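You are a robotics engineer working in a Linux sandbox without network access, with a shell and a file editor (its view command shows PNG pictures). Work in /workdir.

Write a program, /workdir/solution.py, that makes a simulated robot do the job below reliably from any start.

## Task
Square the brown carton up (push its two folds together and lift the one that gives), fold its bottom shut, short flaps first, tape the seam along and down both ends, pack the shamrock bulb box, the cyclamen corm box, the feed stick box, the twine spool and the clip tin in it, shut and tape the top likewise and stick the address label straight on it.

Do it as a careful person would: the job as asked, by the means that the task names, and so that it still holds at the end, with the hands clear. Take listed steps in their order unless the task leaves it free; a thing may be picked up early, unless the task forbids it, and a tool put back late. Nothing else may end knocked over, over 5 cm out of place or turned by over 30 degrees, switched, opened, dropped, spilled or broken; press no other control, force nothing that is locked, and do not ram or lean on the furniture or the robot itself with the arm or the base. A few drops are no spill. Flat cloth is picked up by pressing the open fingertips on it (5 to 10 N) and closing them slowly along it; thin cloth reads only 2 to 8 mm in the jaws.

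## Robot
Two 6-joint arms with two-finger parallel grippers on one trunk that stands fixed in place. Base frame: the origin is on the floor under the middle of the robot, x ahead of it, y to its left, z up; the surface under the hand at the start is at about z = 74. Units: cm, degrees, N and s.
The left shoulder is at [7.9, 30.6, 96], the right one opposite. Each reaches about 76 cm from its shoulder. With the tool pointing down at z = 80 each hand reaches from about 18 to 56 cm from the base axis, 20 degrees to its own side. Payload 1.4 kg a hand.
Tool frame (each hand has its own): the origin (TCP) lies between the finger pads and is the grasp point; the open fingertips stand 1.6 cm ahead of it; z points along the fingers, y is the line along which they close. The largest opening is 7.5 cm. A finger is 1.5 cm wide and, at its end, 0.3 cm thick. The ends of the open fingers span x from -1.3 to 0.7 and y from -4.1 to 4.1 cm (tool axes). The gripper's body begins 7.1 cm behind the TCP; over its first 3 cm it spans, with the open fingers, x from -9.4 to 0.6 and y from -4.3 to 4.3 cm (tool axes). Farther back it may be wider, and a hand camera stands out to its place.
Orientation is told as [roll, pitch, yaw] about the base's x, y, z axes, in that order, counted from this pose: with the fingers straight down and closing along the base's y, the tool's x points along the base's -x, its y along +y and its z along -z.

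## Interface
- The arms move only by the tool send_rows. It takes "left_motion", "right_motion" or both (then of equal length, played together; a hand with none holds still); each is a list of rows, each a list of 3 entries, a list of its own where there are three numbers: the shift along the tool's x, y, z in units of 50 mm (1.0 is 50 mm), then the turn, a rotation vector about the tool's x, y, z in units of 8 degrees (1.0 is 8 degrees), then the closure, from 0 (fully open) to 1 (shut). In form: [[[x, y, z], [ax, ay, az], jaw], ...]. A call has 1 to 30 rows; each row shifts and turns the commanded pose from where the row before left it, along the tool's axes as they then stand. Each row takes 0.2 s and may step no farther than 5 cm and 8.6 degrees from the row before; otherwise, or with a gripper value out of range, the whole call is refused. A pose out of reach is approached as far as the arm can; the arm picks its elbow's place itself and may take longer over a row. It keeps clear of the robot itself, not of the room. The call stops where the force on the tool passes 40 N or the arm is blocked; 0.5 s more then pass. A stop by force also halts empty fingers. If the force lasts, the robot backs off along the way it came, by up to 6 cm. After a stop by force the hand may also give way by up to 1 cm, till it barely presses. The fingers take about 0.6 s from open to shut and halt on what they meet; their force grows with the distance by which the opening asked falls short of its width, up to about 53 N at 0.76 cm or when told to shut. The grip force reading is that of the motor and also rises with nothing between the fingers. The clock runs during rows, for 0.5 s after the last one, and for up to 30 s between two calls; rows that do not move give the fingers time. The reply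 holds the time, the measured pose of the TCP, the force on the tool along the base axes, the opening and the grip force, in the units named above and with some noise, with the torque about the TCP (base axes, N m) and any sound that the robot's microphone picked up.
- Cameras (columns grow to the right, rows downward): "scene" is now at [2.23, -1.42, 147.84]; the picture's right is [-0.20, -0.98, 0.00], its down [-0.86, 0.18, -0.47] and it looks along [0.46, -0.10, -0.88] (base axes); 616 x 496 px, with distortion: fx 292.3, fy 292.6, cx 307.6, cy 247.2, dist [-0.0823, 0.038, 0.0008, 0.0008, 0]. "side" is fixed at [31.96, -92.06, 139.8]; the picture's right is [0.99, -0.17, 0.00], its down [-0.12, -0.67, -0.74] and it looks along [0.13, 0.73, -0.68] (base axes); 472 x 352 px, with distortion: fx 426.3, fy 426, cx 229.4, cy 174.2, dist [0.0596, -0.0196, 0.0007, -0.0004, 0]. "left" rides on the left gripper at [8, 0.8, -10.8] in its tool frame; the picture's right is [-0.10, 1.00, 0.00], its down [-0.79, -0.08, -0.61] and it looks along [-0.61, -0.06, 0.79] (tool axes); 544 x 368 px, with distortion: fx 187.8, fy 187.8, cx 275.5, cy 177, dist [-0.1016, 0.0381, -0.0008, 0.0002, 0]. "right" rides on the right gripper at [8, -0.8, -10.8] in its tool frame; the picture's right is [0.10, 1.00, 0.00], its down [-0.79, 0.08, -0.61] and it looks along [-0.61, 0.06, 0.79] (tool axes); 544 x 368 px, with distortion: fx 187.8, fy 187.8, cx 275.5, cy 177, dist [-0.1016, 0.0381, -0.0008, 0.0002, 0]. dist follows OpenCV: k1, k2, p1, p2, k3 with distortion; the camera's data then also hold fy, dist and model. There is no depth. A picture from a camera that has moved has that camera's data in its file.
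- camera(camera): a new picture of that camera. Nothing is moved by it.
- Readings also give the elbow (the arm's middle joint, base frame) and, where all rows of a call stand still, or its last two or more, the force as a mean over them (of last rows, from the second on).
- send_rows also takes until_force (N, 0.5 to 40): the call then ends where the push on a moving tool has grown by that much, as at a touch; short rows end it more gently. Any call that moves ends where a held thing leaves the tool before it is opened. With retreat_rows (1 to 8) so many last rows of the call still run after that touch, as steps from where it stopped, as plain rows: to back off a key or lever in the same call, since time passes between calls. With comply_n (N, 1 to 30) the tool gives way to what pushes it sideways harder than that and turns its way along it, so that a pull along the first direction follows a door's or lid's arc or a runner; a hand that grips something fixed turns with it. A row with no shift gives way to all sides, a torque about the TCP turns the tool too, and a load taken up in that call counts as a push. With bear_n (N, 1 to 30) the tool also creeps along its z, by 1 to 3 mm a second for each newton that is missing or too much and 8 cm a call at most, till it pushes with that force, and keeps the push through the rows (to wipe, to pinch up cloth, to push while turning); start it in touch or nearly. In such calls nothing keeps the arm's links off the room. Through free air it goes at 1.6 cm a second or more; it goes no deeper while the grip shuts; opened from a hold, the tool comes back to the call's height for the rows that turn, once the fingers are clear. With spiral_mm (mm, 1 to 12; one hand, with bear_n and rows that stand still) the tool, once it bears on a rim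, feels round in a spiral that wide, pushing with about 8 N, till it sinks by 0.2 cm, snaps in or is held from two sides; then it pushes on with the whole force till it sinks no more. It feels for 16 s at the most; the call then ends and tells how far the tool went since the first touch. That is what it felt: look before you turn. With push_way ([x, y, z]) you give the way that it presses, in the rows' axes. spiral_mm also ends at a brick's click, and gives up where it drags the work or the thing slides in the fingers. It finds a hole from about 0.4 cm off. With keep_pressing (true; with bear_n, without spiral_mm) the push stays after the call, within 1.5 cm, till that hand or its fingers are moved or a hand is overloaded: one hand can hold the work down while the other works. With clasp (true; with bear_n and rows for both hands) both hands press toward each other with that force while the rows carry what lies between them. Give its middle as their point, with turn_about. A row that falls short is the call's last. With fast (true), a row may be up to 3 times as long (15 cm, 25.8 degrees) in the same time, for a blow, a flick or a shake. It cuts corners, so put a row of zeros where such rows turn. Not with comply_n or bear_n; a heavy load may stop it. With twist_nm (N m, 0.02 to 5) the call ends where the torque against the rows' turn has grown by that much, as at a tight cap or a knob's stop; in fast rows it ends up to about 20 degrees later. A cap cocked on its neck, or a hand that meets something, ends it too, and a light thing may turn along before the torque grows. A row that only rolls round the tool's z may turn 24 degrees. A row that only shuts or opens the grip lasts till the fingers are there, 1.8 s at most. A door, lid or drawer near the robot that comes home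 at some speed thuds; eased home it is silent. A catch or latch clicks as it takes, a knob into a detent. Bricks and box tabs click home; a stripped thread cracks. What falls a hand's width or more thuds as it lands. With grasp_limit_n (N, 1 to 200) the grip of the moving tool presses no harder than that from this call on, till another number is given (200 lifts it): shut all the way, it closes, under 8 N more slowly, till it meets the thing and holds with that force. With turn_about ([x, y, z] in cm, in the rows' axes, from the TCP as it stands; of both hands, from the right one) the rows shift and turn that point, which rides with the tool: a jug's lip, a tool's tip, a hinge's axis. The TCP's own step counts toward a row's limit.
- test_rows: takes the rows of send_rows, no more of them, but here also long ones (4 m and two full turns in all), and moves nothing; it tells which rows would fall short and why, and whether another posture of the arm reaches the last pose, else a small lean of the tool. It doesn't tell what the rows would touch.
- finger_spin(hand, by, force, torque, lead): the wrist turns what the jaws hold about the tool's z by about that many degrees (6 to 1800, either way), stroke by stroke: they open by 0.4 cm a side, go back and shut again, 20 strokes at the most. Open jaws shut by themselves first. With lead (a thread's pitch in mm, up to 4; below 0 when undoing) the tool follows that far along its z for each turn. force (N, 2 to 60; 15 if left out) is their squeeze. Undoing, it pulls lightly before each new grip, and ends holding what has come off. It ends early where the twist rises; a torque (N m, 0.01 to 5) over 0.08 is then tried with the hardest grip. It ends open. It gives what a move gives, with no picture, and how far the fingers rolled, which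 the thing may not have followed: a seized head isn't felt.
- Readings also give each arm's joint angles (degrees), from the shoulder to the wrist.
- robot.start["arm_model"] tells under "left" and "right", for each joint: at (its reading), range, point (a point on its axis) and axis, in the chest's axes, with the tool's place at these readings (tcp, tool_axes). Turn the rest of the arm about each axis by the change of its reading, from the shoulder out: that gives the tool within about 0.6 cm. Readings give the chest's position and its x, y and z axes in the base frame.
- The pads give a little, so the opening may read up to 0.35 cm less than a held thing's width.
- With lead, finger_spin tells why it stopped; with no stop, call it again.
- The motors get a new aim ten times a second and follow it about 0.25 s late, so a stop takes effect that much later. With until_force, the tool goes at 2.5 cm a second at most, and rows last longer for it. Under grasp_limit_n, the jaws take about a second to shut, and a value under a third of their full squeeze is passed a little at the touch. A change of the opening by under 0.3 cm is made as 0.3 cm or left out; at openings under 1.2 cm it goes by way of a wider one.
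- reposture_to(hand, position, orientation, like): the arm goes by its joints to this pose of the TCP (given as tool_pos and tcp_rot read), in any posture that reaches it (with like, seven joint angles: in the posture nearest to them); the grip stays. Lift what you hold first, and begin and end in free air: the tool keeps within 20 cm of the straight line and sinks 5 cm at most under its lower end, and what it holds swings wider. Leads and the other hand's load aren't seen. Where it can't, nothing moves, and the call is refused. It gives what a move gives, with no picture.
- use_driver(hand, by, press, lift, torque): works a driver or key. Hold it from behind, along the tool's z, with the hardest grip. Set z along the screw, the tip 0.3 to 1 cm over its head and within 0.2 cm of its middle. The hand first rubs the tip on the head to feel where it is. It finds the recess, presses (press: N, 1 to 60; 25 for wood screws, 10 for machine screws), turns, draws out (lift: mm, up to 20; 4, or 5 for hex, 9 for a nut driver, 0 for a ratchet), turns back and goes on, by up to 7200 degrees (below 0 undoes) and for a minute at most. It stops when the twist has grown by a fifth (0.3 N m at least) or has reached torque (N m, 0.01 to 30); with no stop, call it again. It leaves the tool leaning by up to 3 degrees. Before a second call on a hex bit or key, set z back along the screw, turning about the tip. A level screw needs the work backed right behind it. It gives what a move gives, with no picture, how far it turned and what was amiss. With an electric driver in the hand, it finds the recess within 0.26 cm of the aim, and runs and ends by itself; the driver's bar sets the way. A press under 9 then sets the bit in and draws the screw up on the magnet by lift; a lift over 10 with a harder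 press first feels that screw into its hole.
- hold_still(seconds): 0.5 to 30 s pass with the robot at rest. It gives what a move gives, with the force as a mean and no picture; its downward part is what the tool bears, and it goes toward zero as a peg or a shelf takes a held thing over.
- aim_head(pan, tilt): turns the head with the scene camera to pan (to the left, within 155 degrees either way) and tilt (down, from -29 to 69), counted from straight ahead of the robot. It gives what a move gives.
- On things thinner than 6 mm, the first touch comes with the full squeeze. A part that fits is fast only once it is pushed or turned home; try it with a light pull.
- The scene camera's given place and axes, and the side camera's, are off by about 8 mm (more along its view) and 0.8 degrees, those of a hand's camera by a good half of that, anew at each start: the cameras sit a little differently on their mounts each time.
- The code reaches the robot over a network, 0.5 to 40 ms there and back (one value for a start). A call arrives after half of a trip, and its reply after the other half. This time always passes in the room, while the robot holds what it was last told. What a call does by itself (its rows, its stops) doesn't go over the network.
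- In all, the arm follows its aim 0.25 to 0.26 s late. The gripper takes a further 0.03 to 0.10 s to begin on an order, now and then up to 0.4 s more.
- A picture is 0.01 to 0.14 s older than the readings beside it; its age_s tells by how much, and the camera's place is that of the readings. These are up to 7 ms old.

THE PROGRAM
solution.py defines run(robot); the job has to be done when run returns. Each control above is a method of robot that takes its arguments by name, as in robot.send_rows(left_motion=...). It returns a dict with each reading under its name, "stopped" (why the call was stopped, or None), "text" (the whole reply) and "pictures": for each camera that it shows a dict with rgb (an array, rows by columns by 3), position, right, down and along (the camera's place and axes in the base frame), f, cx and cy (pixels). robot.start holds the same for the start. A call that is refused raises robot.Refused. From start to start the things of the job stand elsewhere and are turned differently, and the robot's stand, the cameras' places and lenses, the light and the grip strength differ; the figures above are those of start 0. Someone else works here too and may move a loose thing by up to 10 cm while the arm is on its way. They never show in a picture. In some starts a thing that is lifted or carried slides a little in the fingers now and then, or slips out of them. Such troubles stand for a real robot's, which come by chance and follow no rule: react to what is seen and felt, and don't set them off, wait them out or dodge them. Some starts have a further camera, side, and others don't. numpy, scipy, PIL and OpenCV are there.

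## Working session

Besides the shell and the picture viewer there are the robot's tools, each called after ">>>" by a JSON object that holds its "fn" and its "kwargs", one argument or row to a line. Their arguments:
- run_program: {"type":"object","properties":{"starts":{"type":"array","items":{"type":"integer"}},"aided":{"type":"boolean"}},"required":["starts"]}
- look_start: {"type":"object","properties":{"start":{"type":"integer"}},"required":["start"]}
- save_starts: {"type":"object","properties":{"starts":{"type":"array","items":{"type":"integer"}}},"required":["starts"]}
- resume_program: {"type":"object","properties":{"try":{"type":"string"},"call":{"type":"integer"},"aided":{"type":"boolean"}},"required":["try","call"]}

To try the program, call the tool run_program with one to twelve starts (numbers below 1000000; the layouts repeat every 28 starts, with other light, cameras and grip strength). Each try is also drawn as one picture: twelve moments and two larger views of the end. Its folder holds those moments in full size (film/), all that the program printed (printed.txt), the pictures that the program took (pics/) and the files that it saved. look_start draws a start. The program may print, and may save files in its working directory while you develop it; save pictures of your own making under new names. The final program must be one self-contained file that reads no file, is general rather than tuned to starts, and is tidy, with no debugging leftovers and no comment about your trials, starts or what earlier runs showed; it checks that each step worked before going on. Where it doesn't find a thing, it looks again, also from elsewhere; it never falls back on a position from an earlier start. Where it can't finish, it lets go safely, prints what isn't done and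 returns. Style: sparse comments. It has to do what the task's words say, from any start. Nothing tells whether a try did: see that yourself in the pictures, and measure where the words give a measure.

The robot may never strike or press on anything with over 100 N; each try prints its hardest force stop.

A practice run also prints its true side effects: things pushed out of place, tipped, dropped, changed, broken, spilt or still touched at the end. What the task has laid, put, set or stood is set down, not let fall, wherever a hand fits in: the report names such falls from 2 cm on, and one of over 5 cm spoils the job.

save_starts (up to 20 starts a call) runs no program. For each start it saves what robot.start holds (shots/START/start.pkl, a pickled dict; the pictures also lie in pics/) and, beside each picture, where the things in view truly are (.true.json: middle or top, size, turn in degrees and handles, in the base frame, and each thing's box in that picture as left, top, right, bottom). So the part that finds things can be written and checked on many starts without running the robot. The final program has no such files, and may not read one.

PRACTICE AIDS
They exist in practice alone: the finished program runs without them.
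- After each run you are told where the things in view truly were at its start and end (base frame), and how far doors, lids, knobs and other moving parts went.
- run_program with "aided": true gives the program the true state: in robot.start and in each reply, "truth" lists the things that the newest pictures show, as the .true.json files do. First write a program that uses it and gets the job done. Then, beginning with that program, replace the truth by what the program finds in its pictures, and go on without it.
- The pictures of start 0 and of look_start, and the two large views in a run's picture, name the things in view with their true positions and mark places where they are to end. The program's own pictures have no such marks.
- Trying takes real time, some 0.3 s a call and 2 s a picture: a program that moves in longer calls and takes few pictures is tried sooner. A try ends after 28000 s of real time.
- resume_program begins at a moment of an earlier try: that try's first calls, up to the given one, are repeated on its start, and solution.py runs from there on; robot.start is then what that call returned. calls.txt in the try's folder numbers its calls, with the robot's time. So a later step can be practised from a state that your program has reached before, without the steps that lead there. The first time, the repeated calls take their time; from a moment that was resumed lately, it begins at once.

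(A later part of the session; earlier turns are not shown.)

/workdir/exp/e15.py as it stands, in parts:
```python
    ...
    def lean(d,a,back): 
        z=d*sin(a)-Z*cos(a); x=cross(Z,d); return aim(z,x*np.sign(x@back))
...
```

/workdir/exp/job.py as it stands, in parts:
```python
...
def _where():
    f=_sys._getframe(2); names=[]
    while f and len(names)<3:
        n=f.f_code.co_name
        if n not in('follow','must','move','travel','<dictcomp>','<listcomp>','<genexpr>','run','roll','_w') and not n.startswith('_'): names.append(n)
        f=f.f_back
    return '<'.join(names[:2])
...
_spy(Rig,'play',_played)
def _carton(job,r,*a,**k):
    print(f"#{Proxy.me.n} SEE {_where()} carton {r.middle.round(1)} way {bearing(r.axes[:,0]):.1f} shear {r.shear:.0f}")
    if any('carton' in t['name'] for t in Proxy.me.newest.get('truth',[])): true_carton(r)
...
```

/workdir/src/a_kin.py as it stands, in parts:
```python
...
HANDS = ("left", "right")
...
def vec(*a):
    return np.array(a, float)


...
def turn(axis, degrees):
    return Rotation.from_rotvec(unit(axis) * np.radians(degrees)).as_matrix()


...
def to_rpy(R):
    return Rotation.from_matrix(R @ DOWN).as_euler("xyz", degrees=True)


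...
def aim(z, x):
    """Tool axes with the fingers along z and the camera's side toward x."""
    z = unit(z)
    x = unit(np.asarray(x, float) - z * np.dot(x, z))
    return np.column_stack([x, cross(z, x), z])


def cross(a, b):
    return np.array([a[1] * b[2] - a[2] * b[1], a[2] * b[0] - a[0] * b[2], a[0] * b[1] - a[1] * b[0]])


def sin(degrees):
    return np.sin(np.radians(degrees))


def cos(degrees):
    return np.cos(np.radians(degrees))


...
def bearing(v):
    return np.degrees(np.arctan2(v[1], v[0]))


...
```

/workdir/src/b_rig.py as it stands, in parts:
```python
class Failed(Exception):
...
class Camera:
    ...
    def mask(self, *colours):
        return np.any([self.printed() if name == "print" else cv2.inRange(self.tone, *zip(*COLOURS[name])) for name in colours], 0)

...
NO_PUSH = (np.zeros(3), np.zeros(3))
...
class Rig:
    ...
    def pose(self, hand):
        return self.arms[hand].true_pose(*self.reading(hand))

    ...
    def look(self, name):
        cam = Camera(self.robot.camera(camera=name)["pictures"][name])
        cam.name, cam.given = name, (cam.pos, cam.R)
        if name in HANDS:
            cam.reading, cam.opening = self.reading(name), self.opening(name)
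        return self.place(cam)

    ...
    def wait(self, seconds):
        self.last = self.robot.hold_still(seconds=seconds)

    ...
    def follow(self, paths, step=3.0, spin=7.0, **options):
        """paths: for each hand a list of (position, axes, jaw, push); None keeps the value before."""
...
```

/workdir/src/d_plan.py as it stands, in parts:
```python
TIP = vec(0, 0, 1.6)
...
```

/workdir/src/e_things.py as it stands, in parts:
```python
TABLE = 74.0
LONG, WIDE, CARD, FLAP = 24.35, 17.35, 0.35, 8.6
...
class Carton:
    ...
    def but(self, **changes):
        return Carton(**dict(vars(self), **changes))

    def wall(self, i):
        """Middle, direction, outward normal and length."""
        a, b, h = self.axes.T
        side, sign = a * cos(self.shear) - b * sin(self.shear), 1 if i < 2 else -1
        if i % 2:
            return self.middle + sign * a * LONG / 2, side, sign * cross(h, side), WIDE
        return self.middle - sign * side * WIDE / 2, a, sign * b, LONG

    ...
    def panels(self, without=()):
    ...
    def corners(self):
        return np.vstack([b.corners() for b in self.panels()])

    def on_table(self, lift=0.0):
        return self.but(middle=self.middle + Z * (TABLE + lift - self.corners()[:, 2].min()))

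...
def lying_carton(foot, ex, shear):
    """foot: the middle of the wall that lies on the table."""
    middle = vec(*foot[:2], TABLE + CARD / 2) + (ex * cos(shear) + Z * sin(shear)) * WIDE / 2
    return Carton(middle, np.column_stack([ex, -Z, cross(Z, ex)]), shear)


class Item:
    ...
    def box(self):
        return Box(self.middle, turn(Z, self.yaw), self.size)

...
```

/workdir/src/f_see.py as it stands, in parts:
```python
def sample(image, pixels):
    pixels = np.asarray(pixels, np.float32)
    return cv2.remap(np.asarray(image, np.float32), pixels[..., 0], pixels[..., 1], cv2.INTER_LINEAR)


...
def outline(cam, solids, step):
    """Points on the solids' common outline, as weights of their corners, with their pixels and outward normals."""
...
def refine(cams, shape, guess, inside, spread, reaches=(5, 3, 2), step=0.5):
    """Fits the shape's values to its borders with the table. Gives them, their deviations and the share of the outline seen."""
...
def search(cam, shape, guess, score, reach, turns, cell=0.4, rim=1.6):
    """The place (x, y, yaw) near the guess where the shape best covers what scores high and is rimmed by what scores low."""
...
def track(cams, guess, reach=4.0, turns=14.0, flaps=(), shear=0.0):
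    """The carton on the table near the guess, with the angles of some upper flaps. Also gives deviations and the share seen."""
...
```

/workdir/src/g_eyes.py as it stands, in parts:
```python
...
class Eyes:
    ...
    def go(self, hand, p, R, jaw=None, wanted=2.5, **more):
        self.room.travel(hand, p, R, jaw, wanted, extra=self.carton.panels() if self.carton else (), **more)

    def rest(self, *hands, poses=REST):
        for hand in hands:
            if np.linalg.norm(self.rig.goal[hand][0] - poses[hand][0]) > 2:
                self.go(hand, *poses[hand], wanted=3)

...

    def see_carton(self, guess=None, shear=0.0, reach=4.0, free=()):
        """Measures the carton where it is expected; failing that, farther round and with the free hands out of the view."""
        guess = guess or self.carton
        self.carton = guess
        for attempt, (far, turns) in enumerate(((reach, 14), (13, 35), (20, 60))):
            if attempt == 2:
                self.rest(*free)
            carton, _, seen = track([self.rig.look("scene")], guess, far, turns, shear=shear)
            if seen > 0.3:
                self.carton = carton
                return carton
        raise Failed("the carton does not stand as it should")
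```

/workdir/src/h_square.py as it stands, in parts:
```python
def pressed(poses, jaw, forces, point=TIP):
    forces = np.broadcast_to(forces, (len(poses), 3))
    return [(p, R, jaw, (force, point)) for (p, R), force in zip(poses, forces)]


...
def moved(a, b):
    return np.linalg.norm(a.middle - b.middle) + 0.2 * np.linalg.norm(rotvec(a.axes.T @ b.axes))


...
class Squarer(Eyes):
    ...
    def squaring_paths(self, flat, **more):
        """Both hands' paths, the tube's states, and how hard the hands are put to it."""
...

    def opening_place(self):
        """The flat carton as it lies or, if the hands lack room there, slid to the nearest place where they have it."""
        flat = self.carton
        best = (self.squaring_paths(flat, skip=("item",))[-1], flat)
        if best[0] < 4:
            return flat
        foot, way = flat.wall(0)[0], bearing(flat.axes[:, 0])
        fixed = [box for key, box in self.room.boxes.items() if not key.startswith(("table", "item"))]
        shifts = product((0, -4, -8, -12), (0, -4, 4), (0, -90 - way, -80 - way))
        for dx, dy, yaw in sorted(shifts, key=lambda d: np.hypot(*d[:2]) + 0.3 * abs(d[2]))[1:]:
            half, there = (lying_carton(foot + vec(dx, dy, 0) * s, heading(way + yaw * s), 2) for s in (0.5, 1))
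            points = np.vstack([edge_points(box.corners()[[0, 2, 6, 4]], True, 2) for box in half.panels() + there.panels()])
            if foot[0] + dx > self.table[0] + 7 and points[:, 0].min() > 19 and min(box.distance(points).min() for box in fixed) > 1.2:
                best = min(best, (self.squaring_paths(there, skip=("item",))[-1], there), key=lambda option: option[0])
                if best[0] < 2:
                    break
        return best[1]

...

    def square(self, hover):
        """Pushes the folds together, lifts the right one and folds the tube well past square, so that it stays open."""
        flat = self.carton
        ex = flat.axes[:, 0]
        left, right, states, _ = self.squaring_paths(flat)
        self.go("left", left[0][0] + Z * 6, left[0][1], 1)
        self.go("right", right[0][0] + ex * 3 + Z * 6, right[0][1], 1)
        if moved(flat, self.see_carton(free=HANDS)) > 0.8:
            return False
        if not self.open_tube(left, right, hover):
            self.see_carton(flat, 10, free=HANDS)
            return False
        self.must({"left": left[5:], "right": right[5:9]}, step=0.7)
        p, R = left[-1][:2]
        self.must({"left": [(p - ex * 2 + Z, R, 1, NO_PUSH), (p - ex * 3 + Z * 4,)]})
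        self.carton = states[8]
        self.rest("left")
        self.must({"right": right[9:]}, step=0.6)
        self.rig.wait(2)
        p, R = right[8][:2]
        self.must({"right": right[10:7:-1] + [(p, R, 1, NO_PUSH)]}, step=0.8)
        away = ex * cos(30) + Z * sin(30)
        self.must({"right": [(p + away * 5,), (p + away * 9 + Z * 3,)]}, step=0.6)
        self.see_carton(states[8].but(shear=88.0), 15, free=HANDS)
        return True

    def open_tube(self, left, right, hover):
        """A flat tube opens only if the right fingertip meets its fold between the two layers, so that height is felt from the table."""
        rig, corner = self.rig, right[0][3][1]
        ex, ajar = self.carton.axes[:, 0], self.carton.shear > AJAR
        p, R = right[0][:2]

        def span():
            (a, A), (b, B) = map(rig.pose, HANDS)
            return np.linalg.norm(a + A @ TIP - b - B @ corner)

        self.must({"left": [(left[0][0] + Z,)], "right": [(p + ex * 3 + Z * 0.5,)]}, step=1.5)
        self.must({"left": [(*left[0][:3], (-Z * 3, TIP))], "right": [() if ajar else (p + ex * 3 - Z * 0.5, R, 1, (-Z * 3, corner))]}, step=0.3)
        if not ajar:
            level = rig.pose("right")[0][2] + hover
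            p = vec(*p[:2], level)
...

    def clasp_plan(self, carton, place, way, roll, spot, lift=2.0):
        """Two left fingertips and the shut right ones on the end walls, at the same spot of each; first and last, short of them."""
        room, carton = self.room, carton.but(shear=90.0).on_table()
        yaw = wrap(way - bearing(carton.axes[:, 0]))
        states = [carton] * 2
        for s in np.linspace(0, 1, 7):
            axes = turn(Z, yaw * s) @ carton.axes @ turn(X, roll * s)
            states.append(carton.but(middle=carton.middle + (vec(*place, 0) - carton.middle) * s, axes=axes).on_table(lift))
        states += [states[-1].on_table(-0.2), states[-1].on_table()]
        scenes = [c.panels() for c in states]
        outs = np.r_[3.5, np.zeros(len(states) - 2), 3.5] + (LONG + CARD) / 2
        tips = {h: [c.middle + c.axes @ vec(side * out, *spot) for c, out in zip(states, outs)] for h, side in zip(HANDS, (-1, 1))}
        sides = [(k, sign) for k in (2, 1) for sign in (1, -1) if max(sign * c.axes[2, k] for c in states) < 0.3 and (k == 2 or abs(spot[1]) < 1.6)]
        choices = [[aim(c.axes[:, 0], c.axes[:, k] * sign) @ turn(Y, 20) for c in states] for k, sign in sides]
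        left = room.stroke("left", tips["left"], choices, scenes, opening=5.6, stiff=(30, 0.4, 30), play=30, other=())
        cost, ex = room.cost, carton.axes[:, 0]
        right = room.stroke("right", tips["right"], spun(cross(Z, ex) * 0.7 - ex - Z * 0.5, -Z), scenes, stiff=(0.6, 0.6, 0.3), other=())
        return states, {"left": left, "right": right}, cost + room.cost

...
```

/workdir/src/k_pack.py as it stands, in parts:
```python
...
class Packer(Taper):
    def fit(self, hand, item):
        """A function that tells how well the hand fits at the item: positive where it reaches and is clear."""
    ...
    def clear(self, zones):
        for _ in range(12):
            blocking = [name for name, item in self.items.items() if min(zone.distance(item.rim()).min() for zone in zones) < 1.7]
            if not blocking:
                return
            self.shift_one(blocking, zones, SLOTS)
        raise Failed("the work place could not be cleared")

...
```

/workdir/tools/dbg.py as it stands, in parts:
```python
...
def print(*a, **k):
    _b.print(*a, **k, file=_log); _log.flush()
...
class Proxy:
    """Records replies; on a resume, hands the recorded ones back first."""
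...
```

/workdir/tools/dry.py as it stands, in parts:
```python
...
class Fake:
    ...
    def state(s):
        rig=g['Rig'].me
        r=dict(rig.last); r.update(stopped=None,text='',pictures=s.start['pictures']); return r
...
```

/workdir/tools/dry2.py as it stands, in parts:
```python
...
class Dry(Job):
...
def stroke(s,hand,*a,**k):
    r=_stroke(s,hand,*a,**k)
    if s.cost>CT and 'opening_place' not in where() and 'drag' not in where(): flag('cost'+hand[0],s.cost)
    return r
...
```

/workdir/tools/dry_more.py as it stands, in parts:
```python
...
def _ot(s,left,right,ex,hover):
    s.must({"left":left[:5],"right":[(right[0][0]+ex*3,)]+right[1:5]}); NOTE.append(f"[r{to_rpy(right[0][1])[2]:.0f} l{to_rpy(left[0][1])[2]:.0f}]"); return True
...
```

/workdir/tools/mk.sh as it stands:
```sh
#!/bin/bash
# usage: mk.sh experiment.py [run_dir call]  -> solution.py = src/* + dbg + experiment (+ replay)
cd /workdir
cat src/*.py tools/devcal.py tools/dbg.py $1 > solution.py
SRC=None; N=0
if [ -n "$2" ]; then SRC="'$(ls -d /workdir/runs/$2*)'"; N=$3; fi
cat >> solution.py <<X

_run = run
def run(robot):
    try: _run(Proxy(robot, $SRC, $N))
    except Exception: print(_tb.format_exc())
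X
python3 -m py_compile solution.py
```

View /workdir/runs/067_start4/film.png

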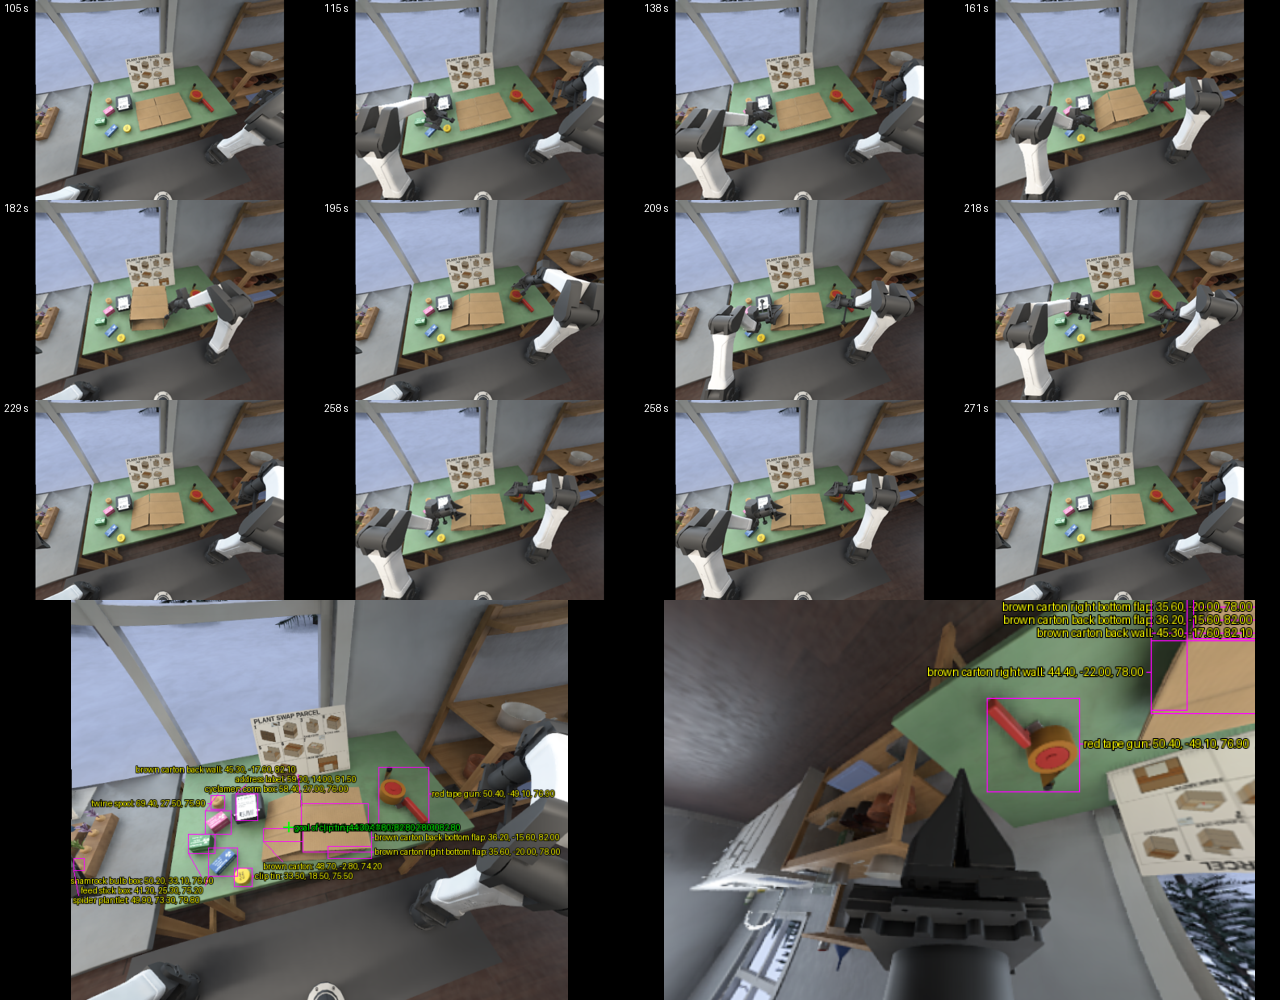

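```bash
cd /workdir && sed -n 14,50p old/src7/h_square.py; grep -n "def square" -A32 old/src7/h_square.py; grep -n "def track" -B2 -A50 src/f_see.py
```

```text
# The tube's angle, the share of its shift, the push along the right wall and across it, and the right hand's lean.
SQUARING = [(2.4, 0, 17, 0, 10), (9, 0, 17, 2, 10), (15, 0, 15, 3.5, 10), (26, 0, 12, 3.5, 10), (36, 0, 9, 3, 10),
            (47, 0.1, 8, 3, 7), (60, 0.5, 7, 3, 0), (75, 1, 8, 3, -10), (90, 1, 10, 3, -23),
            (105, 1, 10, 2.5, -35), (120, 1, 7, 2.5, -42), (138, 1, 4, 2.5, -46)]
SHIFT = 8


class Squarer(Eyes):
    def must(self, paths, **options):
        if not self.rig.follow(paths, **options):
            raise Failed(f"a move was cut short: {self.rig.last['stopped'] or 'out of reach'}")

    def squaring_paths(self, flat, **more):
        """Both hands' first poses and paths, the tube's states, and how hard the hands are put to it."""
        room = self.room
        ex, ey = flat.axes[:, 0], flat.axes[:, 2]
        foot = flat.wall(0)[0] * vec(1, 1, 0) + Z * TABLE
        line = foot - ey * 3

        def way(angle):
            return ex * cos(angle) + Z * sin(angle)

        states = [lying_carton(foot + ex * SHIFT * s[1], ex, s[0]) for s in SQUARING]
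        scenes = [c.panels() for c in states]
        tips = [line + ex * (12.1 + SHIFT * s) + way(a) * 17.2 + Z * 0.6 for a, s, *_ in SQUARING]
        axes = [aim(-way(90 - s[4]) + ey * 0.15, -ey) for s in SQUARING]
        flank = vec(0, -0.8 * np.sign(axes[0][:, 1] @ ex), 0.4)
        right = room.stroke("right", [tips[0] + ex * 1.5] + tips, [axes[:1] + axes], scenes[:1] + scenes, point=flank, stiff=(6, 0.7, 6), other=(), **more)
        cost, starts = 5 * room.cost, {"right": right.pop(0)}
        right = pressed(right, 1, [way(a + 90) * across - way(a) * along for a, _, along, across, _ in SQUARING], flank)
        tips = [line + ex * (SHIFT * s - 12.6) + Z * (0.6 * (a > 40) + 0.1) for a, s, *_ in SQUARING[:9]]
        leans = [(turn(Z, a) @ ex, sign) for a, sign in ((0, 1), (0, -1), (25, -1), (50, -1), (65, -1))]
        choices = [aim(d * sin(33) - Z * cos(33), cross(Z, d) * sign) for d, sign in leans]
        left = room.stroke("left", [tips[0] - ex * 1.3] + tips[:3], choices, scenes[:1] + scenes, stiff=(20, 20, 20), wanted=1.5, other=(), **more)
        cost, starts["left"] = max(cost, room.cost), left.pop(0)
87:    def square(self):
88-        """Pushes the folds together, lifts the right one and folds the tube well past square, so that it stays open."""
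89-        flat = self.carton
90-        ex = flat.axes[:, 0]
91-        starts, left, right, states, _ = self.squaring_paths(flat)
92-        for hand, (p, R) in starts.items():
93-            self.go(hand, p + Z * 8, R, 1)
94-        if moved(flat, self.see_carton(free=HANDS)) > 0.8 or not self.open_tube(starts, left, right, states):
95-            return False
96-        self.must({"left": left[5:], "right": right[5:9]}, step=0.7)
97-        p, R = left[-1][:2]
98-        self.must({"left": [(p - ex * 2 + Z, R, 1, NO_PUSH), (p - ex * 3 + Z * 4,)]})
99-        self.carton = states[8]
100-        self.rest("left")
101-        self.must({"right": right[9:]}, step=0.6)
102-        self.rig.wait(2)
103-        p, R = right[8][:2]
104-        self.must({"right": right[10:7:-1] + [(p, R, 1, NO_PUSH)]}, step=0.8)
105-        away = ex * cos(30) + Z * sin(30)
106-        self.must({"right": [(p + away * 5,), (p + away * 9 + Z * 3,)]}, step=0.6)
107-        self.see_carton(states[8].but(shear=88.0), 15, free=HANDS)
108-        return True
109-
110-    def open_tube(self, starts, left, right, states):
111-        ex, flank = states[0].axes[:, 0], right[0][3][1]
112-        self.must({h: [(p + Z,), (p, R, 1, (-Z * (3 if h == "left" else 1), TIP))] for h, (p, R) in starts.items()}, step=1.5)
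113-        self.must({"left": [(*left[0][:3], (ex * 5 - Z * 4, TIP))], "right": [(*right[0][:3], (-ex * 3 - Z, flank))]}, step=0.3)
114-        self.must({"left": [(None, None, None, (ex * n - Z * 6, TIP)) for n in (7, 9, 12, 15, 17)],
115-                   "right": [(None, None, None, (-ex * n, flank)) for n in (6, 9, 12, 15, 17)]})
116-        self.must({"left": left[1:5], "right": right[1:5]}, step=0.6)
117-        self.see_carton(states[4], 10)
118-        return True
119-
292-
293-
294:def track(cams, guess, reach=4.0, turns=14.0, flaps=(), shear=0.0):
295-    """The carton on the table near the guess, with the angles of some upper flaps. Also gives deviations and the share seen."""
296-    def carton(v):
297-        loose = guess.but(shear=guess.shear + v[3]).folded(dict(zip(flaps, v[4:])))
298-        return loose.but(middle=vec(*v[:2], 0), axes=turn(Z, v[2]) @ guess.axes).on_table()
299-
300-    def shape(v):
301-        return [box.corners() for box in carton(v).panels()]
302-
303-    cam, angles = cams[0], np.r_[0, guess.flaps[guess.upper, list(flaps)]]
304-    score = np.float32(cam.mask("card", "tape")) - cam.mask("table")
305-    place, _ = search(cam, lambda p: shape(np.r_[p, angles]), vec(*guess.middle[:2], 0), score, reach, np.linspace(-turns, turns, 2 * round(turns / 3) + 1))
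306-    spread = np.r_[2, 2, 6, shear + 1e-3, np.full(len(flaps), 20)]
307-    values, errors, seen = refine(cams, shape, np.r_[place, angles], ("card", "tape"), spread, (10, 6, 3, 2), 0.7)
308-    return carton(values), errors, seen
```

```bash
cd /workdir && sed -n 1,135p src/f_see.py; cat tools/dry_more.py
```

```text
def sample(image, pixels):
    pixels = np.asarray(pixels, np.float32)
    return cv2.remap(np.asarray(image, np.float32), pixels[..., 0], pixels[..., 1], cv2.INTER_LINEAR)


def prism(middle, radius, height, sides=16):
    ring = np.array([heading(a) for a in np.arange(sides) * 360 / sides]) * radius
    return np.vstack([middle + ring + Z * height / 2, middle + ring - Z * height / 2])


def hulls(cam, solids, z):
    """For each convex solid, its outline on the plane and the numbers of the corners that make it."""
    first = 0
    for solid in solids:
        flat = cam.cast(solid, z)[:, :2]
        order = cv2.convexHull(flat.astype(np.float32), returnPoints=False).ravel()
        yield flat[order], order + first
        first += len(solid)


def outline(cam, solids, step):
    """Points on the solids' common outline, as weights of their corners, with their pixels and outward normals."""
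    corners = np.vstack(solids)
    shapes = list(hulls(cam, solids, TABLE))
    weights, outs = [], []
    for flat, order in shapes:
        for a, b, edge in zip(order, np.roll(order, -1), np.roll(flat, -1, 0) - flat):
            shares = np.arange(0.5, np.linalg.norm(corners[a] - corners[b]) / step + 0.2)
            part = np.zeros((len(shares), len(corners)))
            part[:, b] = shares / max(len(shares), 1)
            part[:, a] = 1 - part[:, b]
            weights.append(part)
            outs.append(np.tile(unit([edge[1], -edge[0], 1e-9]), (len(shares), 1)))
    weights, outs = np.vstack(weights), np.vstack(outs)
    points = cam.cast(weights @ corners, TABLE)
    free = (points - cam.pos) @ cam.R[:, 2] > 3
    for flat, _ in shapes:
        edges, to = np.roll(flat, -1, 0) - flat, (points + outs * 0.3)[:, None, :2] - flat
        free &= (edges[:, 0] * to[..., 1] - edges[:, 1] * to[..., 0]).min(1) < 0
    pixels = cam.project(points)
    along = cam.project(points + np.cross(Z, outs) * 0.1) - pixels
    normals = along[:, ::-1] * (-1, 1) / (np.linalg.norm(along, axis=1, keepdims=True) + 1e-9)
    free &= ((pixels > 5) & (pixels < np.array(cam.rgb.shape[1::-1]) - 6)).all(1)
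    return weights[free], pixels[free], normals[free]


def borders(cam, solids, inside, outside, reach, step):
    """Finds the step from one colour to the other within some pixels of the outline."""
    weights, pixels, normals = outline(cam, solids, step)
    if not len(pixels):
        return weights, pixels, normals, 0
    span = np.arange(-reach - 5, reach + 5.1, 0.5)
    lines = pixels[:, None] + normals[:, None] * span[:, None]
    kernel = np.r_[np.ones(6), np.zeros(9)][None] / 6
    match = np.minimum(cv2.filter2D(sample(inside, lines), -1, kernel), cv2.filter2D(sample(outside, lines), -1, kernel[:, ::-1]))
    match *= np.abs(span) <= reach
    blend = cv2.filter2D(sample(outside, lines) - sample(inside, lines), -1, np.sign(np.arange(-4.0, 5))[None]) / 8
    rows, at = np.arange(len(pixels)), np.argmax((match > 0.7) * (2 + blend - 0.4 * np.abs(span) / reach), 1)
    found = match[rows, at] > 0.7
    colours = sample(cam.smooth, lines)[rows[:, None], np.clip(at[:, None] + np.arange(-6, 7), 0, len(span) - 1)]
    before, after = colours[:, :2].mean(1, keepdims=True), colours[:, -2:].mean(1, keepdims=True)
    shares = ((colours - after) * (before - after)).sum(2) / (((before - after) ** 2).sum(2) + 1e-6)
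    offsets = span[at] + 0.5 * (np.clip(shares[:, 2:-2], 0, 1).sum(1) - 4.5)
    return weights[found], (pixels + normals * offsets[:, None])[found], normals[found], len(pixels)


def misses(cam, solids, border):
    weights, pixels, normals, _ = border
    return ((cam.project(weights @ np.vstack(solids)) - pixels) * normals).sum(1)


def refine(cams, shape, guess, inside, spread, reaches=(5, 3, 2), step=0.5):
    """Fits the shape's values to its borders with the table. Gives them, their deviations and the share of the outline seen."""
    values, spread = np.array(guess, float), np.array(spread, float)
    masks = [(cam.mask(*inside) & ~own_hand(cam), cam.mask("table") & ~cam.mask(*inside)) for cam in cams]
    for reach in reaches:
        found = [borders(cam, shape(values), *pair, reach, step) for cam, pair in zip(cams, masks)]
        for scale in (0.5 * reach, 0.25 * reach):
            trials = [shape(values + change) for change in np.vstack([0 * spread, np.diag(spread) * 0.002])]
            r, *moved = (np.concatenate([misses(cam, solids, border) for cam, border in zip(cams, found)]) for solids in trials)
            J = (np.array(moved) - r).T / 0.002
            weights = 0.5 / (1 + (r / scale) ** 2) ** 2
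            cover = np.linalg.inv((J.T * weights) @ J + np.eye(len(values)))
            values = values - spread * (cover @ ((J.T * weights) @ r + (values - guess) / spread))
    return values, spread * np.sqrt(np.diag(cover)), (np.abs(r) < 1.2).sum() / max(1, sum(border[3] for border in found))


def plan_view(cam, image, middle, half, z, cell):
    """The image as a map of the level plane: rows along x, columns along y."""
    steps = np.arange(-round(half / cell), round(half / cell) + 1) * cell
    points = np.stack(np.broadcast_arrays(middle[0] + steps[:, None], middle[1] + steps, z), -1)
    return sample(image, cam.project(points)) * ((points - cam.pos) @ cam.R[:, 2] > 3)


def search(cam, shape, guess, score, reach, turns, cell=0.4, rim=1.6):
    """The place (x, y, yaw) near the guess where the shape best covers what scores high and is rimmed by what scores low."""
    best = (-np.inf,)
    z = np.vstack(shape(guess))[:, 2].mean()
    size = np.linalg.norm(cam.cast(np.vstack(shape(guess)), z)[:, :2] - guess[:2], axis=1).max() + rim + 1
    seen, count = plan_view(cam, score, guess, size + reach, z, cell), round(size / cell)
    for yaw in guess[2] + np.asarray(turns):
        body = np.zeros((2 * count + 1,) * 2, np.uint8)
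        for flat, _ in hulls(cam, shape(vec(*guess[:2], yaw)), z):
            cv2.fillConvexPoly(body, np.int32(((flat - guess[:2]) / cell + count)[:, ::-1] * 16), 1, shift=4)
        around = cv2.dilate(body, cv2.getStructuringElement(cv2.MORPH_ELLIPSE, (2 * round(rim / cell) + 1,) * 2)) - body
        fits = cv2.matchTemplate(seen, np.float32(body / body.sum() - around / around.sum()), cv2.TM_CCORR)
        at = np.unravel_index(fits.argmax(), fits.shape)
        best = max(best, (fits.max(), *(guess[:2] + (np.array(at) - len(fits) // 2) * cell), yaw))
    return np.array(best[1:]), best[0]


def flat_carton(place):
    """The four panels of the folded tube, flaps and all; the place is that of the wall on the table."""
    ex, ey = heading(place[2]), heading(place[2] + 90)
    panels = ((-11.7, 0, 12.3, 0, 13.7), (12.3, 0, 29.2, 0.6, 13.3), (-11.7, 0.35, 5.3, 0.95, 13.3), (5.3, 0.95, 29.2, 0.95, 13.7))
    return [np.array([vec(*place[:2], TABLE + z + up) + ex * s + ey * w for s, z in (p[:2], p[2:4]) for w in (-p[4], p[4]) for up in (0, CARD)])
            for p in panels]


def table_box(front, left, thick=2.35):
    return Box((front + 35, left - 60, TABLE - thick / 2), np.eye(3), (70, 120, thick))


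def own_hand(cam):
    """The part of a hand camera's picture that the hand may fill."""
    mask = np.zeros(cam.rgb.shape[:2], np.uint8)
    if cam.name in HANDS:
        p, R = cam.reading
        fingers, body = hand_points(round(cam.opening, 1))
        seen = (cam.pos, cam.R)
        cam.pos, cam.R = cam.given
        for part in (*np.split(fingers, 2), body[body[:, 0] < 1]):
            cv2.fillConvexPoly(mask, cv2.convexHull(np.int32(cam.project(part @ R.T + p))), 1)
import warnings; warnings.simplefilter('ignore')
_path=Room.path
def path(s,hand,q0,q1,gap,wanted):
    try: return _path(s,hand,q0,q1,gap,wanted)
    except Failed:
        for q in (q0,q1):
            p,R=chain(hand,q)[2:]; pts=np.vstack([*hand_points(7.5*(1-J.rig.goal[hand][2]))])@R.T+p
            near=sorted((b.distance(pts).min().round(1),k) for k,b in list(s.boxes.items())+[(f'c{i}',b) for i,b in enumerate(J.carton.panels())])[:2]
            print('   path',hand,q.round(),p.round(),round(gap(q),1),[(float(a),b) for a,b in near])
        raise
Room.path=path

def slide(s,there): NOTE.append(f"slide{(there.middle-s.carton.middle)[:2].round()}{bearing(there.axes[:,0])-bearing(s.carton.axes[:,0]):.0f}"); Job.slide(s,there)
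Dry.slide=slide

def drag(s,item):
    r=Job.drag(s,item); NOTE.append(f"drag-{item.name[:2]}{(s.items[item.name].middle-item.middle)[:2].round()}" if r else f"nodrag-{item.name[:2]}"); return r
Dry.drag=drag

def DBG(*a): NOTE.append(str(np.round(a,1)))

_cp=Job.clasp_plan
def cp(s,*a):
    r=_cp(s,*a)
    if r[2]>12 and V:
        for p,R in r[1]['left']: print(p.round(1),R[:,2],solve_arm('left',p,R)[0].round(),s.room.gap('left',p,R,5.6,other=()).round(1))
    return r
Dry.clasp_plan=cp
def _ot(s,left,right,ex,hover):
    s.must({"left":left[:5],"right":[(right[0][0]+ex*3,)]+right[1:5]}); NOTE.append(f"[r{to_rpy(right[0][1])[2]:.0f} l{to_rpy(left[0][1])[2]:.0f}]"); return True
Dry.open_tube=_ot
```

```bash
cd /workdir && cp -r src old/src8 && python3 - <<'E'
s=open('src/h_square.py').read()
a=s.index("# The tube's angle"); b=s.index("    def opening_place(")
s=s[:a]+'''# The tube's angle, its shift to the right, the push along the right wall and across it, and the right hand's lean.
CRACKING = [(2, 0, 21, 0), (9, 0, 21, 2), (15, 0, 17, 3.5), (26, 0, 12, 3.5), (36, 0, 10, 3), (46, 0, 9, 3)]
RAISING = [(0, 0, 7, 2, 10), (26, 0, 10, 3.5, 10), (36, 0, 9, 3, 10), (47, 1, 8, 3, 7), (60, 4.5, 7, 3, 0), (75, 9, 8, 3, -10),
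           (90, 9, 10, 3, -23), (105, 9, 10, 2.5, -35), (120, 9, 7, 2.5, -42), (138, 9, 4, 2.5, -46)]
SQUARE, AJAR = 6, 7


class Tube:
    """The carton's states on the way through some steps, a centimetre left of where it lies."""

    def __init__(self, flat, steps):
        self.ex, self.ey = ex, ey = flat.axes[:, 0], flat.axes[:, 2]
        angles = [max(step[0], flat.shear) for step in steps]
        feet = [vec(*flat.wall(0)[0][:2], TABLE) + ex * (step[1] * (flat.shear < 50) - 1) for step in steps]
        self.states = [lying_carton(foot, ex, angle) for foot, angle in zip(feet, angles)]
        self.scenes = [state.panels() for state in self.states]
        self.left = [foot - ey * 3 - ex * 12.6 + Z * (0.1 + 0.6 * (step[1] > 0)) for foot, step in zip(feet, steps)]
        self.right = [foot - ey * 3 + ex * 12 + self.way(angle) * 17 + Z * CARD for foot, angle in zip(feet, angles)]
        self.pushes = [self.way(angle + 90) * step[3] - self.way(angle) * step[2] for angle, step in zip(angles, steps)]
        self.braces = [ex * 6 if step[1] else ex * (-push @ ex - 1) - Z * 4 for push, step in zip(self.pushes, steps)]

    def way(self, angle):
        return self.ex * cos(angle) + Z * sin(angle)

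    def leaning(self, side, swing, lean, flip=1):
        d = turn(Z, side * swing) @ self.ex * side
        return aim(d * sin(lean) - Z * cos(lean), -cross(Z, d) * side * flip)


class Squarer(Eyes):
    def must(self, paths, **options):
        if not self.rig.follow(paths, **options):
            raise Failed(f"a move was cut short: {self.rig.last['stopped'] or 'out of reach'}")

    def bracing(self, flat, **more):
        """The left fingertip's path at the left fold, and how hard the hand is put to it."""
        room, tube = self.room, Tube(flat, RAISING[:SQUARE + 1])
        choices = [tube.leaning(1, 0, 35, -1)] + [tube.leaning(1, swing, 35 + swing / 8) for swing in (0, 25, 50, 65)]
        poses = room.stroke("left", tube.left[:2], choices, tube.scenes, stiff=(20, 20, 20), wanted=1.5, other=(), **more)
        cost = room.cost
        poses += room.stroke("left", tube.left[2:], [poses[-1][1]], tube.scenes[2:], after=poses[-1][1], other=(), **more)
        return pressed(poses, 1, tube.braces), max(cost, room.cost / 1.5)

    def cracking(self, flat, **more):
        """The right fingertip's corner in the right fold."""
        tube, corner = Tube(flat, CRACKING), vec(0.7, 0.3, 1.6)
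        choices = [tube.leaning(-1, *pair) for pair in ((60, 47), (40, 44), (20, 42))]
        tips, scenes = [tube.right[0] + tube.ex * 3] + tube.right, tube.scenes[:1] + tube.scenes
        poses = self.room.stroke("right", tips, choices, scenes, point=corner, stiff=(10, 10, 10), wanted=1.5, other=(), **more)
        return pressed(poses[1:], 1, tube.pushes, corner), self.room.cost

    def raising(self, flat, **more):
        """The right fingers' flank on the right fold, leaning over it more and more."""
        tube = Tube(flat, RAISING)
        axes = [aim(-tube.way(90 - step[4]) + tube.ey * 0.15, -tube.ey) for step in RAISING]
        flank = vec(0, -0.8 * np.sign(axes[0][:, 1] @ tube.ex), 0.4)
        tips = [tip + Z * 0.3 for tip in tube.right]
        poses = self.room.stroke("right", tips, [axes], tube.scenes, point=flank, stiff=(6, 0.7, 6), other=(), **more)
        return pressed(poses, 1, tube.pushes, flank), 5 * self.room.cost

    def squaring_cost(self, flat, bound=np.inf):
        cost = 0
        for plan in (self.bracing, self.cracking, self.raising):
            if cost < bound:
                cost = max(cost, plan(flat, skip=("item",))[1])
        return cost

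'''+s[b:]
s=s.replace('''        best = (self.squaring_paths(flat, skip=("item",))[-1], flat)
        if best[0] < 4:''','''        best = (0 if flat.shear > AJAR else self.squaring_cost(flat), flat)
        if best[0] < 4:''')
s=s.replace('''(self.squaring_paths(there, skip=("item",))[-1], there)''','''(self.squaring_cost(there, best[0]), there)''')
a=s.index("    def square("); b=s.index("    def clasp_plan(")
s=s[:a]+'''    def square(self, hover):
        """Pushes the folds together and lifts the right one, then folds the tube well past square, so that it stays open."""
        flat = self.carton
        ex, ajar = flat.axes[:, 0], flat.shear > AJAR
        left, right = self.bracing(flat)[0], (self.raising if ajar else self.cracking)(flat)[0]
        self.go("left", left[0][0] + Z * 6, left[0][1], 1)
        self.go("right", right[0][0] + ex * 3 + Z * 6, right[0][1], 1)
        if moved(flat, self.see_carton(free=HANDS)) > 0.8:
            return False
        self.must({"left": [(left[0][0] + Z,)]}, step=1.5)
        self.must({"left": [(*left[0][:3], (-Z * 3, TIP))]}, step=0.3)
        if not ajar:
            self.crack(flat, left[0], right, hover)
            there = Tube(flat, CRACKING).states[2]
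            seen = self.see_tube(there, (14, 2))
            if seen.shear <= AJAR or np.linalg.norm(seen.wall(0)[0] - there.wall(0)[0]) > 1.8:
                self.must({"left": [(None, None, 1, NO_PUSH), (left[0][0] + Z * 6,)]}, step=0.8)
                return False
            flat = lying_carton(flat.wall(0)[0], ex, seen.shear)
            right = self.raising(flat)[0]
            self.go("right", right[0][0] + ex * 3 + Z * 3, right[0][1], 1, 1.5)
        self.raise_tube(flat, left, right)
        return self.see_tube(self.carton, (88, 58, 28), HANDS).shear > 72

    def crack(self, flat, left, right, hover):
        """A flat tube opens only if the right fingertip meets its fold between the two layers, so that height is felt from the table."""
        rig, tube = self.rig, Tube(flat, CRACKING)
        p, R, _, (_, corner) = right[0]
        ex = tube.ex
        left = pressed([left[:2]] * len(right), 1, tube.braces)
        self.must({"right": [(p + ex * 3 + Z * 0.5,)]}, step=1.5)
        self.must({"right": [(p + ex * 3 - Z * 0.5, R, 1, (-Z * 3, corner))]}, step=0.3)
        level = rig.pose("right")[0][2] + hover
        p = vec(*p[:2], level)
        for gap in (3, 2.6, 2.2, 1.8):
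            self.must({"right": [(p + ex * gap, R, 1, NO_PUSH)]}, step=0.3)
            p[2] += 0.7 * (level - rig.pose("right")[0][2])
        self.must({"right": [(p, R, 1, (-ex * 4, corner))]}, step=0.3)
        light = (None, None, None, (ex * 3 - Z * 4, TIP))
        if (p - rig.pose("right")[0]) @ ex < 1.3:
            self.must({"left": [light, left[0]], "right": [(p, R, 1, (-ex * 7, corner)), (p, R, 1, right[0][3])]}, step=0.6)
            self.must({"left": left[1:], "right": right[1:]}, step=0.6)
            p, R = right[3][:2]
        self.must({"left": [light], "right": [(p, R, 1, NO_PUSH), (p + ex * 4,)]}, step=0.6)

    def raise_tube(self, flat, left, right):
        tube = Tube(flat, RAISING)
        p, R, _, (_, flank) = right[0]
        ex = tube.ex
        self.must({"right": [(p + ex * 2.5, R)]}, step=1.2)
        self.must({"right": [(p, R, 1, (-ex * 3, flank))]}, step=0.4)
        self.must({"left": left, "right": right[:len(left)]}, step=0.6)
        p, R = left[-1][:2]
        self.must({"left": [(p - ex * 2 + Z, R, 1, NO_PUSH), (p - ex * 3 + Z * 4,)]})
        self.carton = tube.states[SQUARE]
        self.rest("left")
        self.must({"right": right[SQUARE + 1:]}, step=0.6)
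        self.rig.wait(2)
        p, R = right[SQUARE][:2]
        self.must({"right": right[-2:SQUARE - 1:-1] + [(p, R, 1, NO_PUSH)]}, step=0.8)
        self.must({"right": [(p + tube.way(30) * 5,), (p + tube.way(30) * 9 + Z * 3,)]}, step=0.6)

'''+s[b:]
open('src/h_square.py','w').write(s)

s=open('src/g_eyes.py').read()
s=s[:s.index("    def see_carton(")]+'''    def see_carton(self, *guesses, shear=0.0, reach=4.0, free=()):
        """Measures the carton where it is expected; failing that, farther round and with the free hands out of the view."""
        guesses = guesses or [self.carton]
        self.carton = guesses[0]
        for attempt, (far, turns) in enumerate(((reach, 14), (13, 35), (20, 60))):
            if attempt == 2:
                self.rest(*free)
            cam = self.rig.look("scene")
            carton, seen, wrong = max((track(cam, guess, far, turns, shear) for guess in guesses), key=lambda fit: fit[1] - 3 * fit[2])
            if seen > 0.3 and wrong < 0.12:
                self.carton = carton
                return carton
        raise Failed("the carton does not stand as it should")

    def see_tube(self, near, angles, free=("right",)):
        return self.see_carton(*(lying_carton(near.wall(0)[0], near.axes[:, 0], a) for a in angles), shear=12, reach=6, free=free)
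'''
open('src/g_eyes.py','w').write(s)

s=open('src/f_see.py').read()
s=s[:s.index("def track(")]+'''def track(cam, guess, reach, turns, shear):
    """The carton on the table near the guess, the share of its outline that is seen, and the share that the picture denies."""
    def carton(v):
        return guess.but(middle=vec(*v[:2], 0), axes=turn(Z, v[2]) @ guess.axes, shear=max(guess.shear + v[3], 1.0)).on_table()

    def shape(v):
        return [box.corners() for box in carton(v).panels()]

    card, table = cam.mask("card", "tape"), cam.mask("table")
    angles = np.linspace(-turns, turns, 2 * round(turns / 3) + 1)
    place, _ = search(cam, lambda p: shape(np.r_[p, 0]), vec(*guess.middle[:2], 0), np.float32(card) - table, reach, angles)
    values, _, seen = refine([cam], shape, np.r_[place, 0], ("card", "tape"), (2, 2, 6, shear + 1e-3), (10, 6, 3, 2), 0.7)
    _, pixels, normals = outline(cam, shape(values), 0.7)
    inner, outer = (pixels[:, None] + normals[:, None] * side * np.arange(3, 9)[:, None] for side in (-1, 1))
    wrong = (sample(table, inner).min(1) > 0.5) | (sample(card, outer).min(1) > 0.5)
    return carton(values), seen, wrong.mean()
'''
open('src/f_see.py','w').write(s)
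E
grep -n "track(\|see_carton(" src/*.py tools/*.py exp/job.py | grep -v "^src/f_see" | cut -c1-170
```

```text
src/g_eyes.py:118:    def see_carton(self, *guesses, shear=0.0, reach=4.0, free=()):
src/g_eyes.py:126:            carton, seen, wrong = max((track(cam, guess, far, turns, shear) for guess in guesses), key=lambda fit: fit[1] - 3 * fit[2])
src/g_eyes.py:133:        return self.see_carton(*(lying_carton(near.wall(0)[0], near.axes[:, 0], a) for a in angles), shear=12, reach=6, free=free)
src/h_square.py:109:        if moved(flat, self.see_carton(free=HANDS)) < 2:
src/h_square.py:113:            self.see_carton(there, reach=8, free=HANDS)
src/h_square.py:122:        if moved(flat, self.see_carton(free=HANDS)) > 0.8:
src/h_square.py:204:            if moved(self.carton, self.see_carton(free=HANDS)) < 1:
src/h_square.py:212:        self.see_carton(states[-1], free=HANDS)
src/i_fold.py:31:        self.see_carton(carton.folded({1: peak * 0.55, 3: peak * 0.55}), free=HANDS)
src/i_fold.py:72:        carton = self.see_carton(carton.folded({near: 41}))
src/i_fold.py:77:        self.see_carton(carton.folded({far: 41}), free=HANDS)
src/i_fold.py:99:        self.see_carton(carton.folded({0: 90, 1: 90, 2: 90, 3: 90}), free=("right",))
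src/k_pack.py:190:                self.see_carton(free=HANDS)
src/m_job.py:62:        self.see_carton(free=HANDS)
tools/dry2.py:39:    def see_carton(s,guess=None,*a,**k): s.carton=guess or s.carton; return s.carton
```

```bash
cd /workdir && python3 - <<'E'
s=open('exp/job.py').read()
s=s.replace("def _carton(job,r,*a,**k):\n    print(f\"#{Proxy.me.n} SEE {_where()} carton {r.middle.round(1)} way {bearing(r.axes[:,0]):.1f} shear {r.shear:.0f}\")",
"_track=track; _fits=[]\ndef track(*a):\n    r=_track(*a); _fits.append(f'{r[1]:.2f}/{r[2]:.2f}'); return r\ndef _carton(job,r,*a,**k):\n    print(f\"#{Proxy.me.n} SEE {_where()} carton {r.middle.round(1)} way {bearing(r.axes[:,0]):.1f} shear {r.shear:.0f} fits {' '.join(_fits)}\"); _fits.clear()")
open('exp/job.py','w').write(s)
s=open('tools/dry_more.py').read()
s=s[:s.index("def _ot(")]+'''def _ot(s,flat,left,right,hover):
    s.must({"left":[left],"right":[(right[0][0]+flat.axes[:,0]*3,)]+right[1:]}); s.must({"right":[(right[3][0]+flat.axes[:,0]*4,right[3][1],1,NO_PUSH)]}); NOTE.append(f"[r{to_rpy(right[0][1])[2]:.0f} l{to_rpy(left[1])[2]:.0f}]")
Dry.crack=_ot
'''
open('tools/dry_more.py','w').write(s)
s=open('tools/dry2.py').read()
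s=s.replace("def see_carton(s,guess=None,*a,**k): s.carton=guess or s.carton; return s.carton","def see_carton(s,*g,**k): s.carton=g[0] if g else s.carton; return s.carton")
open('tools/dry2.py','w').write(s)
E
grep -n "_fits" exp/job.py | head -3; tools/mk.sh exp/job.py 058 47
```

```text
53:_track=track; _fits=[]
55:    r=_track(*a); _fits.append(f'{r[1]:.2f}/{r[2]:.2f}'); return r
57:    print(f"#{Proxy.me.n} SEE {_where()} carton {r.middle.round(1)} way {bearing(r.axes[:,0]):.1f} shear {r.shear:.0f} fits {' '.join(_fits)}"); _fits.clear()
```

>>> {"fn": "resume_program", "kwargs": {
  "try": "058_start4",
  "call": 47,
  "aided": true
}}

```text
start 4: the program ran to its end; ended at 227 s after 53 calls; force stops 1, the hardest at 40 N; side effects: parcel left is still touched; parcel right is still touched; picture: runs/068_start4/film.png
truly, at the start (base frame, cm): brown carton middle [49.5, -6.5, 74.2], turned -90.0 degrees; shamrock bulb box middle [50.2, 33.1, 76.0], turned 86.0 degrees; brown carton inside top [45.0, -6.5, 82.8], turned -90.0 degrees; cyclamen corm box middle [58.4, 27.0, 76.0], turned 121.0 degrees; feed stick box middle [41.2, 25.3, 75.2], turned 130.0 degrees; twine spool middle [69.4, 27.5, 75.9], turned 145.0 degrees; clip tin middle [39.6, 13.8, 75.5], turned -174.0 degrees; address label middle [59.0, 14.0, 81.5], turned -90.0 degrees; brown carton front bottom flap middle [40.1, -6.5, 74.2], turned to 0.0 degrees (shut 90.0, open 0.0); brown carton left bottom flap middle [40.5, -3.0, 74.9], turned to 0.0 degrees (shut 90.0, open 0.0); brown carton back bottom flap middle [40.1, -23.5, 75.2], turned to 0.0 degrees (shut 90.0, open 0.0); brown carton left wall middle [49.5, -3.0, 74.9], turned to 2.0 degrees (shut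 90.0, open 0.0); brown carton right bottom flap middle [40.5, -27.0, 74.5], turned to -0.0 degrees (shut 90.0, open 0.0); brown carton back wall middle [49.5, -23.5, 75.2], turned to 178.0 degrees (shut 90.0, open 0.0); spider plantlet middle [49.9, 73.3, 79.8], turned 90.0 degrees; brown carton right wall middle [49.5, -27.0, 74.5], turned to 2.0 degrees (shut 90.0, open 0.0)
truly, at the end (base frame, cm): brown carton middle [50.2, -7.8, 74.6], turned -88.0 degrees; shamrock bulb box middle [50.2, 33.1, 76.0], turned 86.0 degrees; brown carton inside top [45.9, -7.7, 83.3], turned -88.0 degrees; cyclamen corm box middle [58.4, 27.0, 76.0], turned 121.0 degrees; feed stick box middle [41.2, 25.3, 75.2], turned 130.0 degrees; twine spool middle [69.4, 27.5, 75.9], turned 145.0 degrees; clip tin middle [33.6, 18.6, 75.5], turned 5.0 degrees; address label middle [59.0, 14.0, 81.5], turned -90.0 degrees; brown carton left bottom flap middle [41.1, -1.7, 81.0], turned to 0.1 degrees (shut 90.0, open 0.0); brown carton left wall middle [50.1, -1.4, 80.9], turned to 45.9 degrees (shut 90.0, open 0.0); brown carton right wall middle [50.9, -25.7, 81.2], turned to 45.9 degrees (shut 90.0, open 0.0); brown carton right bottom flap middle [41.9, -25.9, 81.4], turned to 0.9 degrees (shut 90.0, open 0.0); brown carton back wall middle [50.8, -19.3, 87.5], turned to 134.1 degrees (shut 90.0, open 0.0); brown carton front bottom flap middle [40.8, -8.1, 74.8], turned to 0.7 degrees (shut 90.0, open 0.0); brown carton back bottom flap middle [41.4, -19.6, 87.7], turned to -0.2 degrees (shut 90.0, open 0.0); brown carton right top flap middle [59.9, -25.4, 81.1], turned to -0.3 degrees (shut 90.0, open 0.0)
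truly, parts that move: brown carton front bottom flap turns from 90 (shut) to 0 (open) degrees: 0 at the start, 0 to 1.3 on the way, 0.7 at the end; brown carton left bottom flap turns from 90 (shut) to 0 (open) degrees: 0 at the start, 0 to 1.1 on the way, 0.1 at the end; brown carton back bottom flap turns from 90 (shut) to 0 (open) degrees: 0 at the start, -0.2 to 0 on the way, -0.2 at the end; brown carton left wall turns from 90 (shut) to 0 (open) degrees: 2 at the start, 2 to 50.8 on the way, 45.9 at the end; brown carton right bottom flap turns from 90 (shut) to 0 (open) degrees: -0 at the start, -0 to 2.9 on the way, 0.9 at the end; brown carton back wall turns from 90 (shut) to 0 (open) degrees: 178 at the start, 129.2 to 178 on the way, 134.1 at the end; brown carton right wall turns from 90 (shut) to 0 (open) degrees: 2 at the start, 2 to 50.8 on the way, 45.9 at the end; brown carton left top flap turns from 90 (shut) to 0 (open) degrees: 0 at the start, 0 to 0.1 on the way, 0.1 at the end
```

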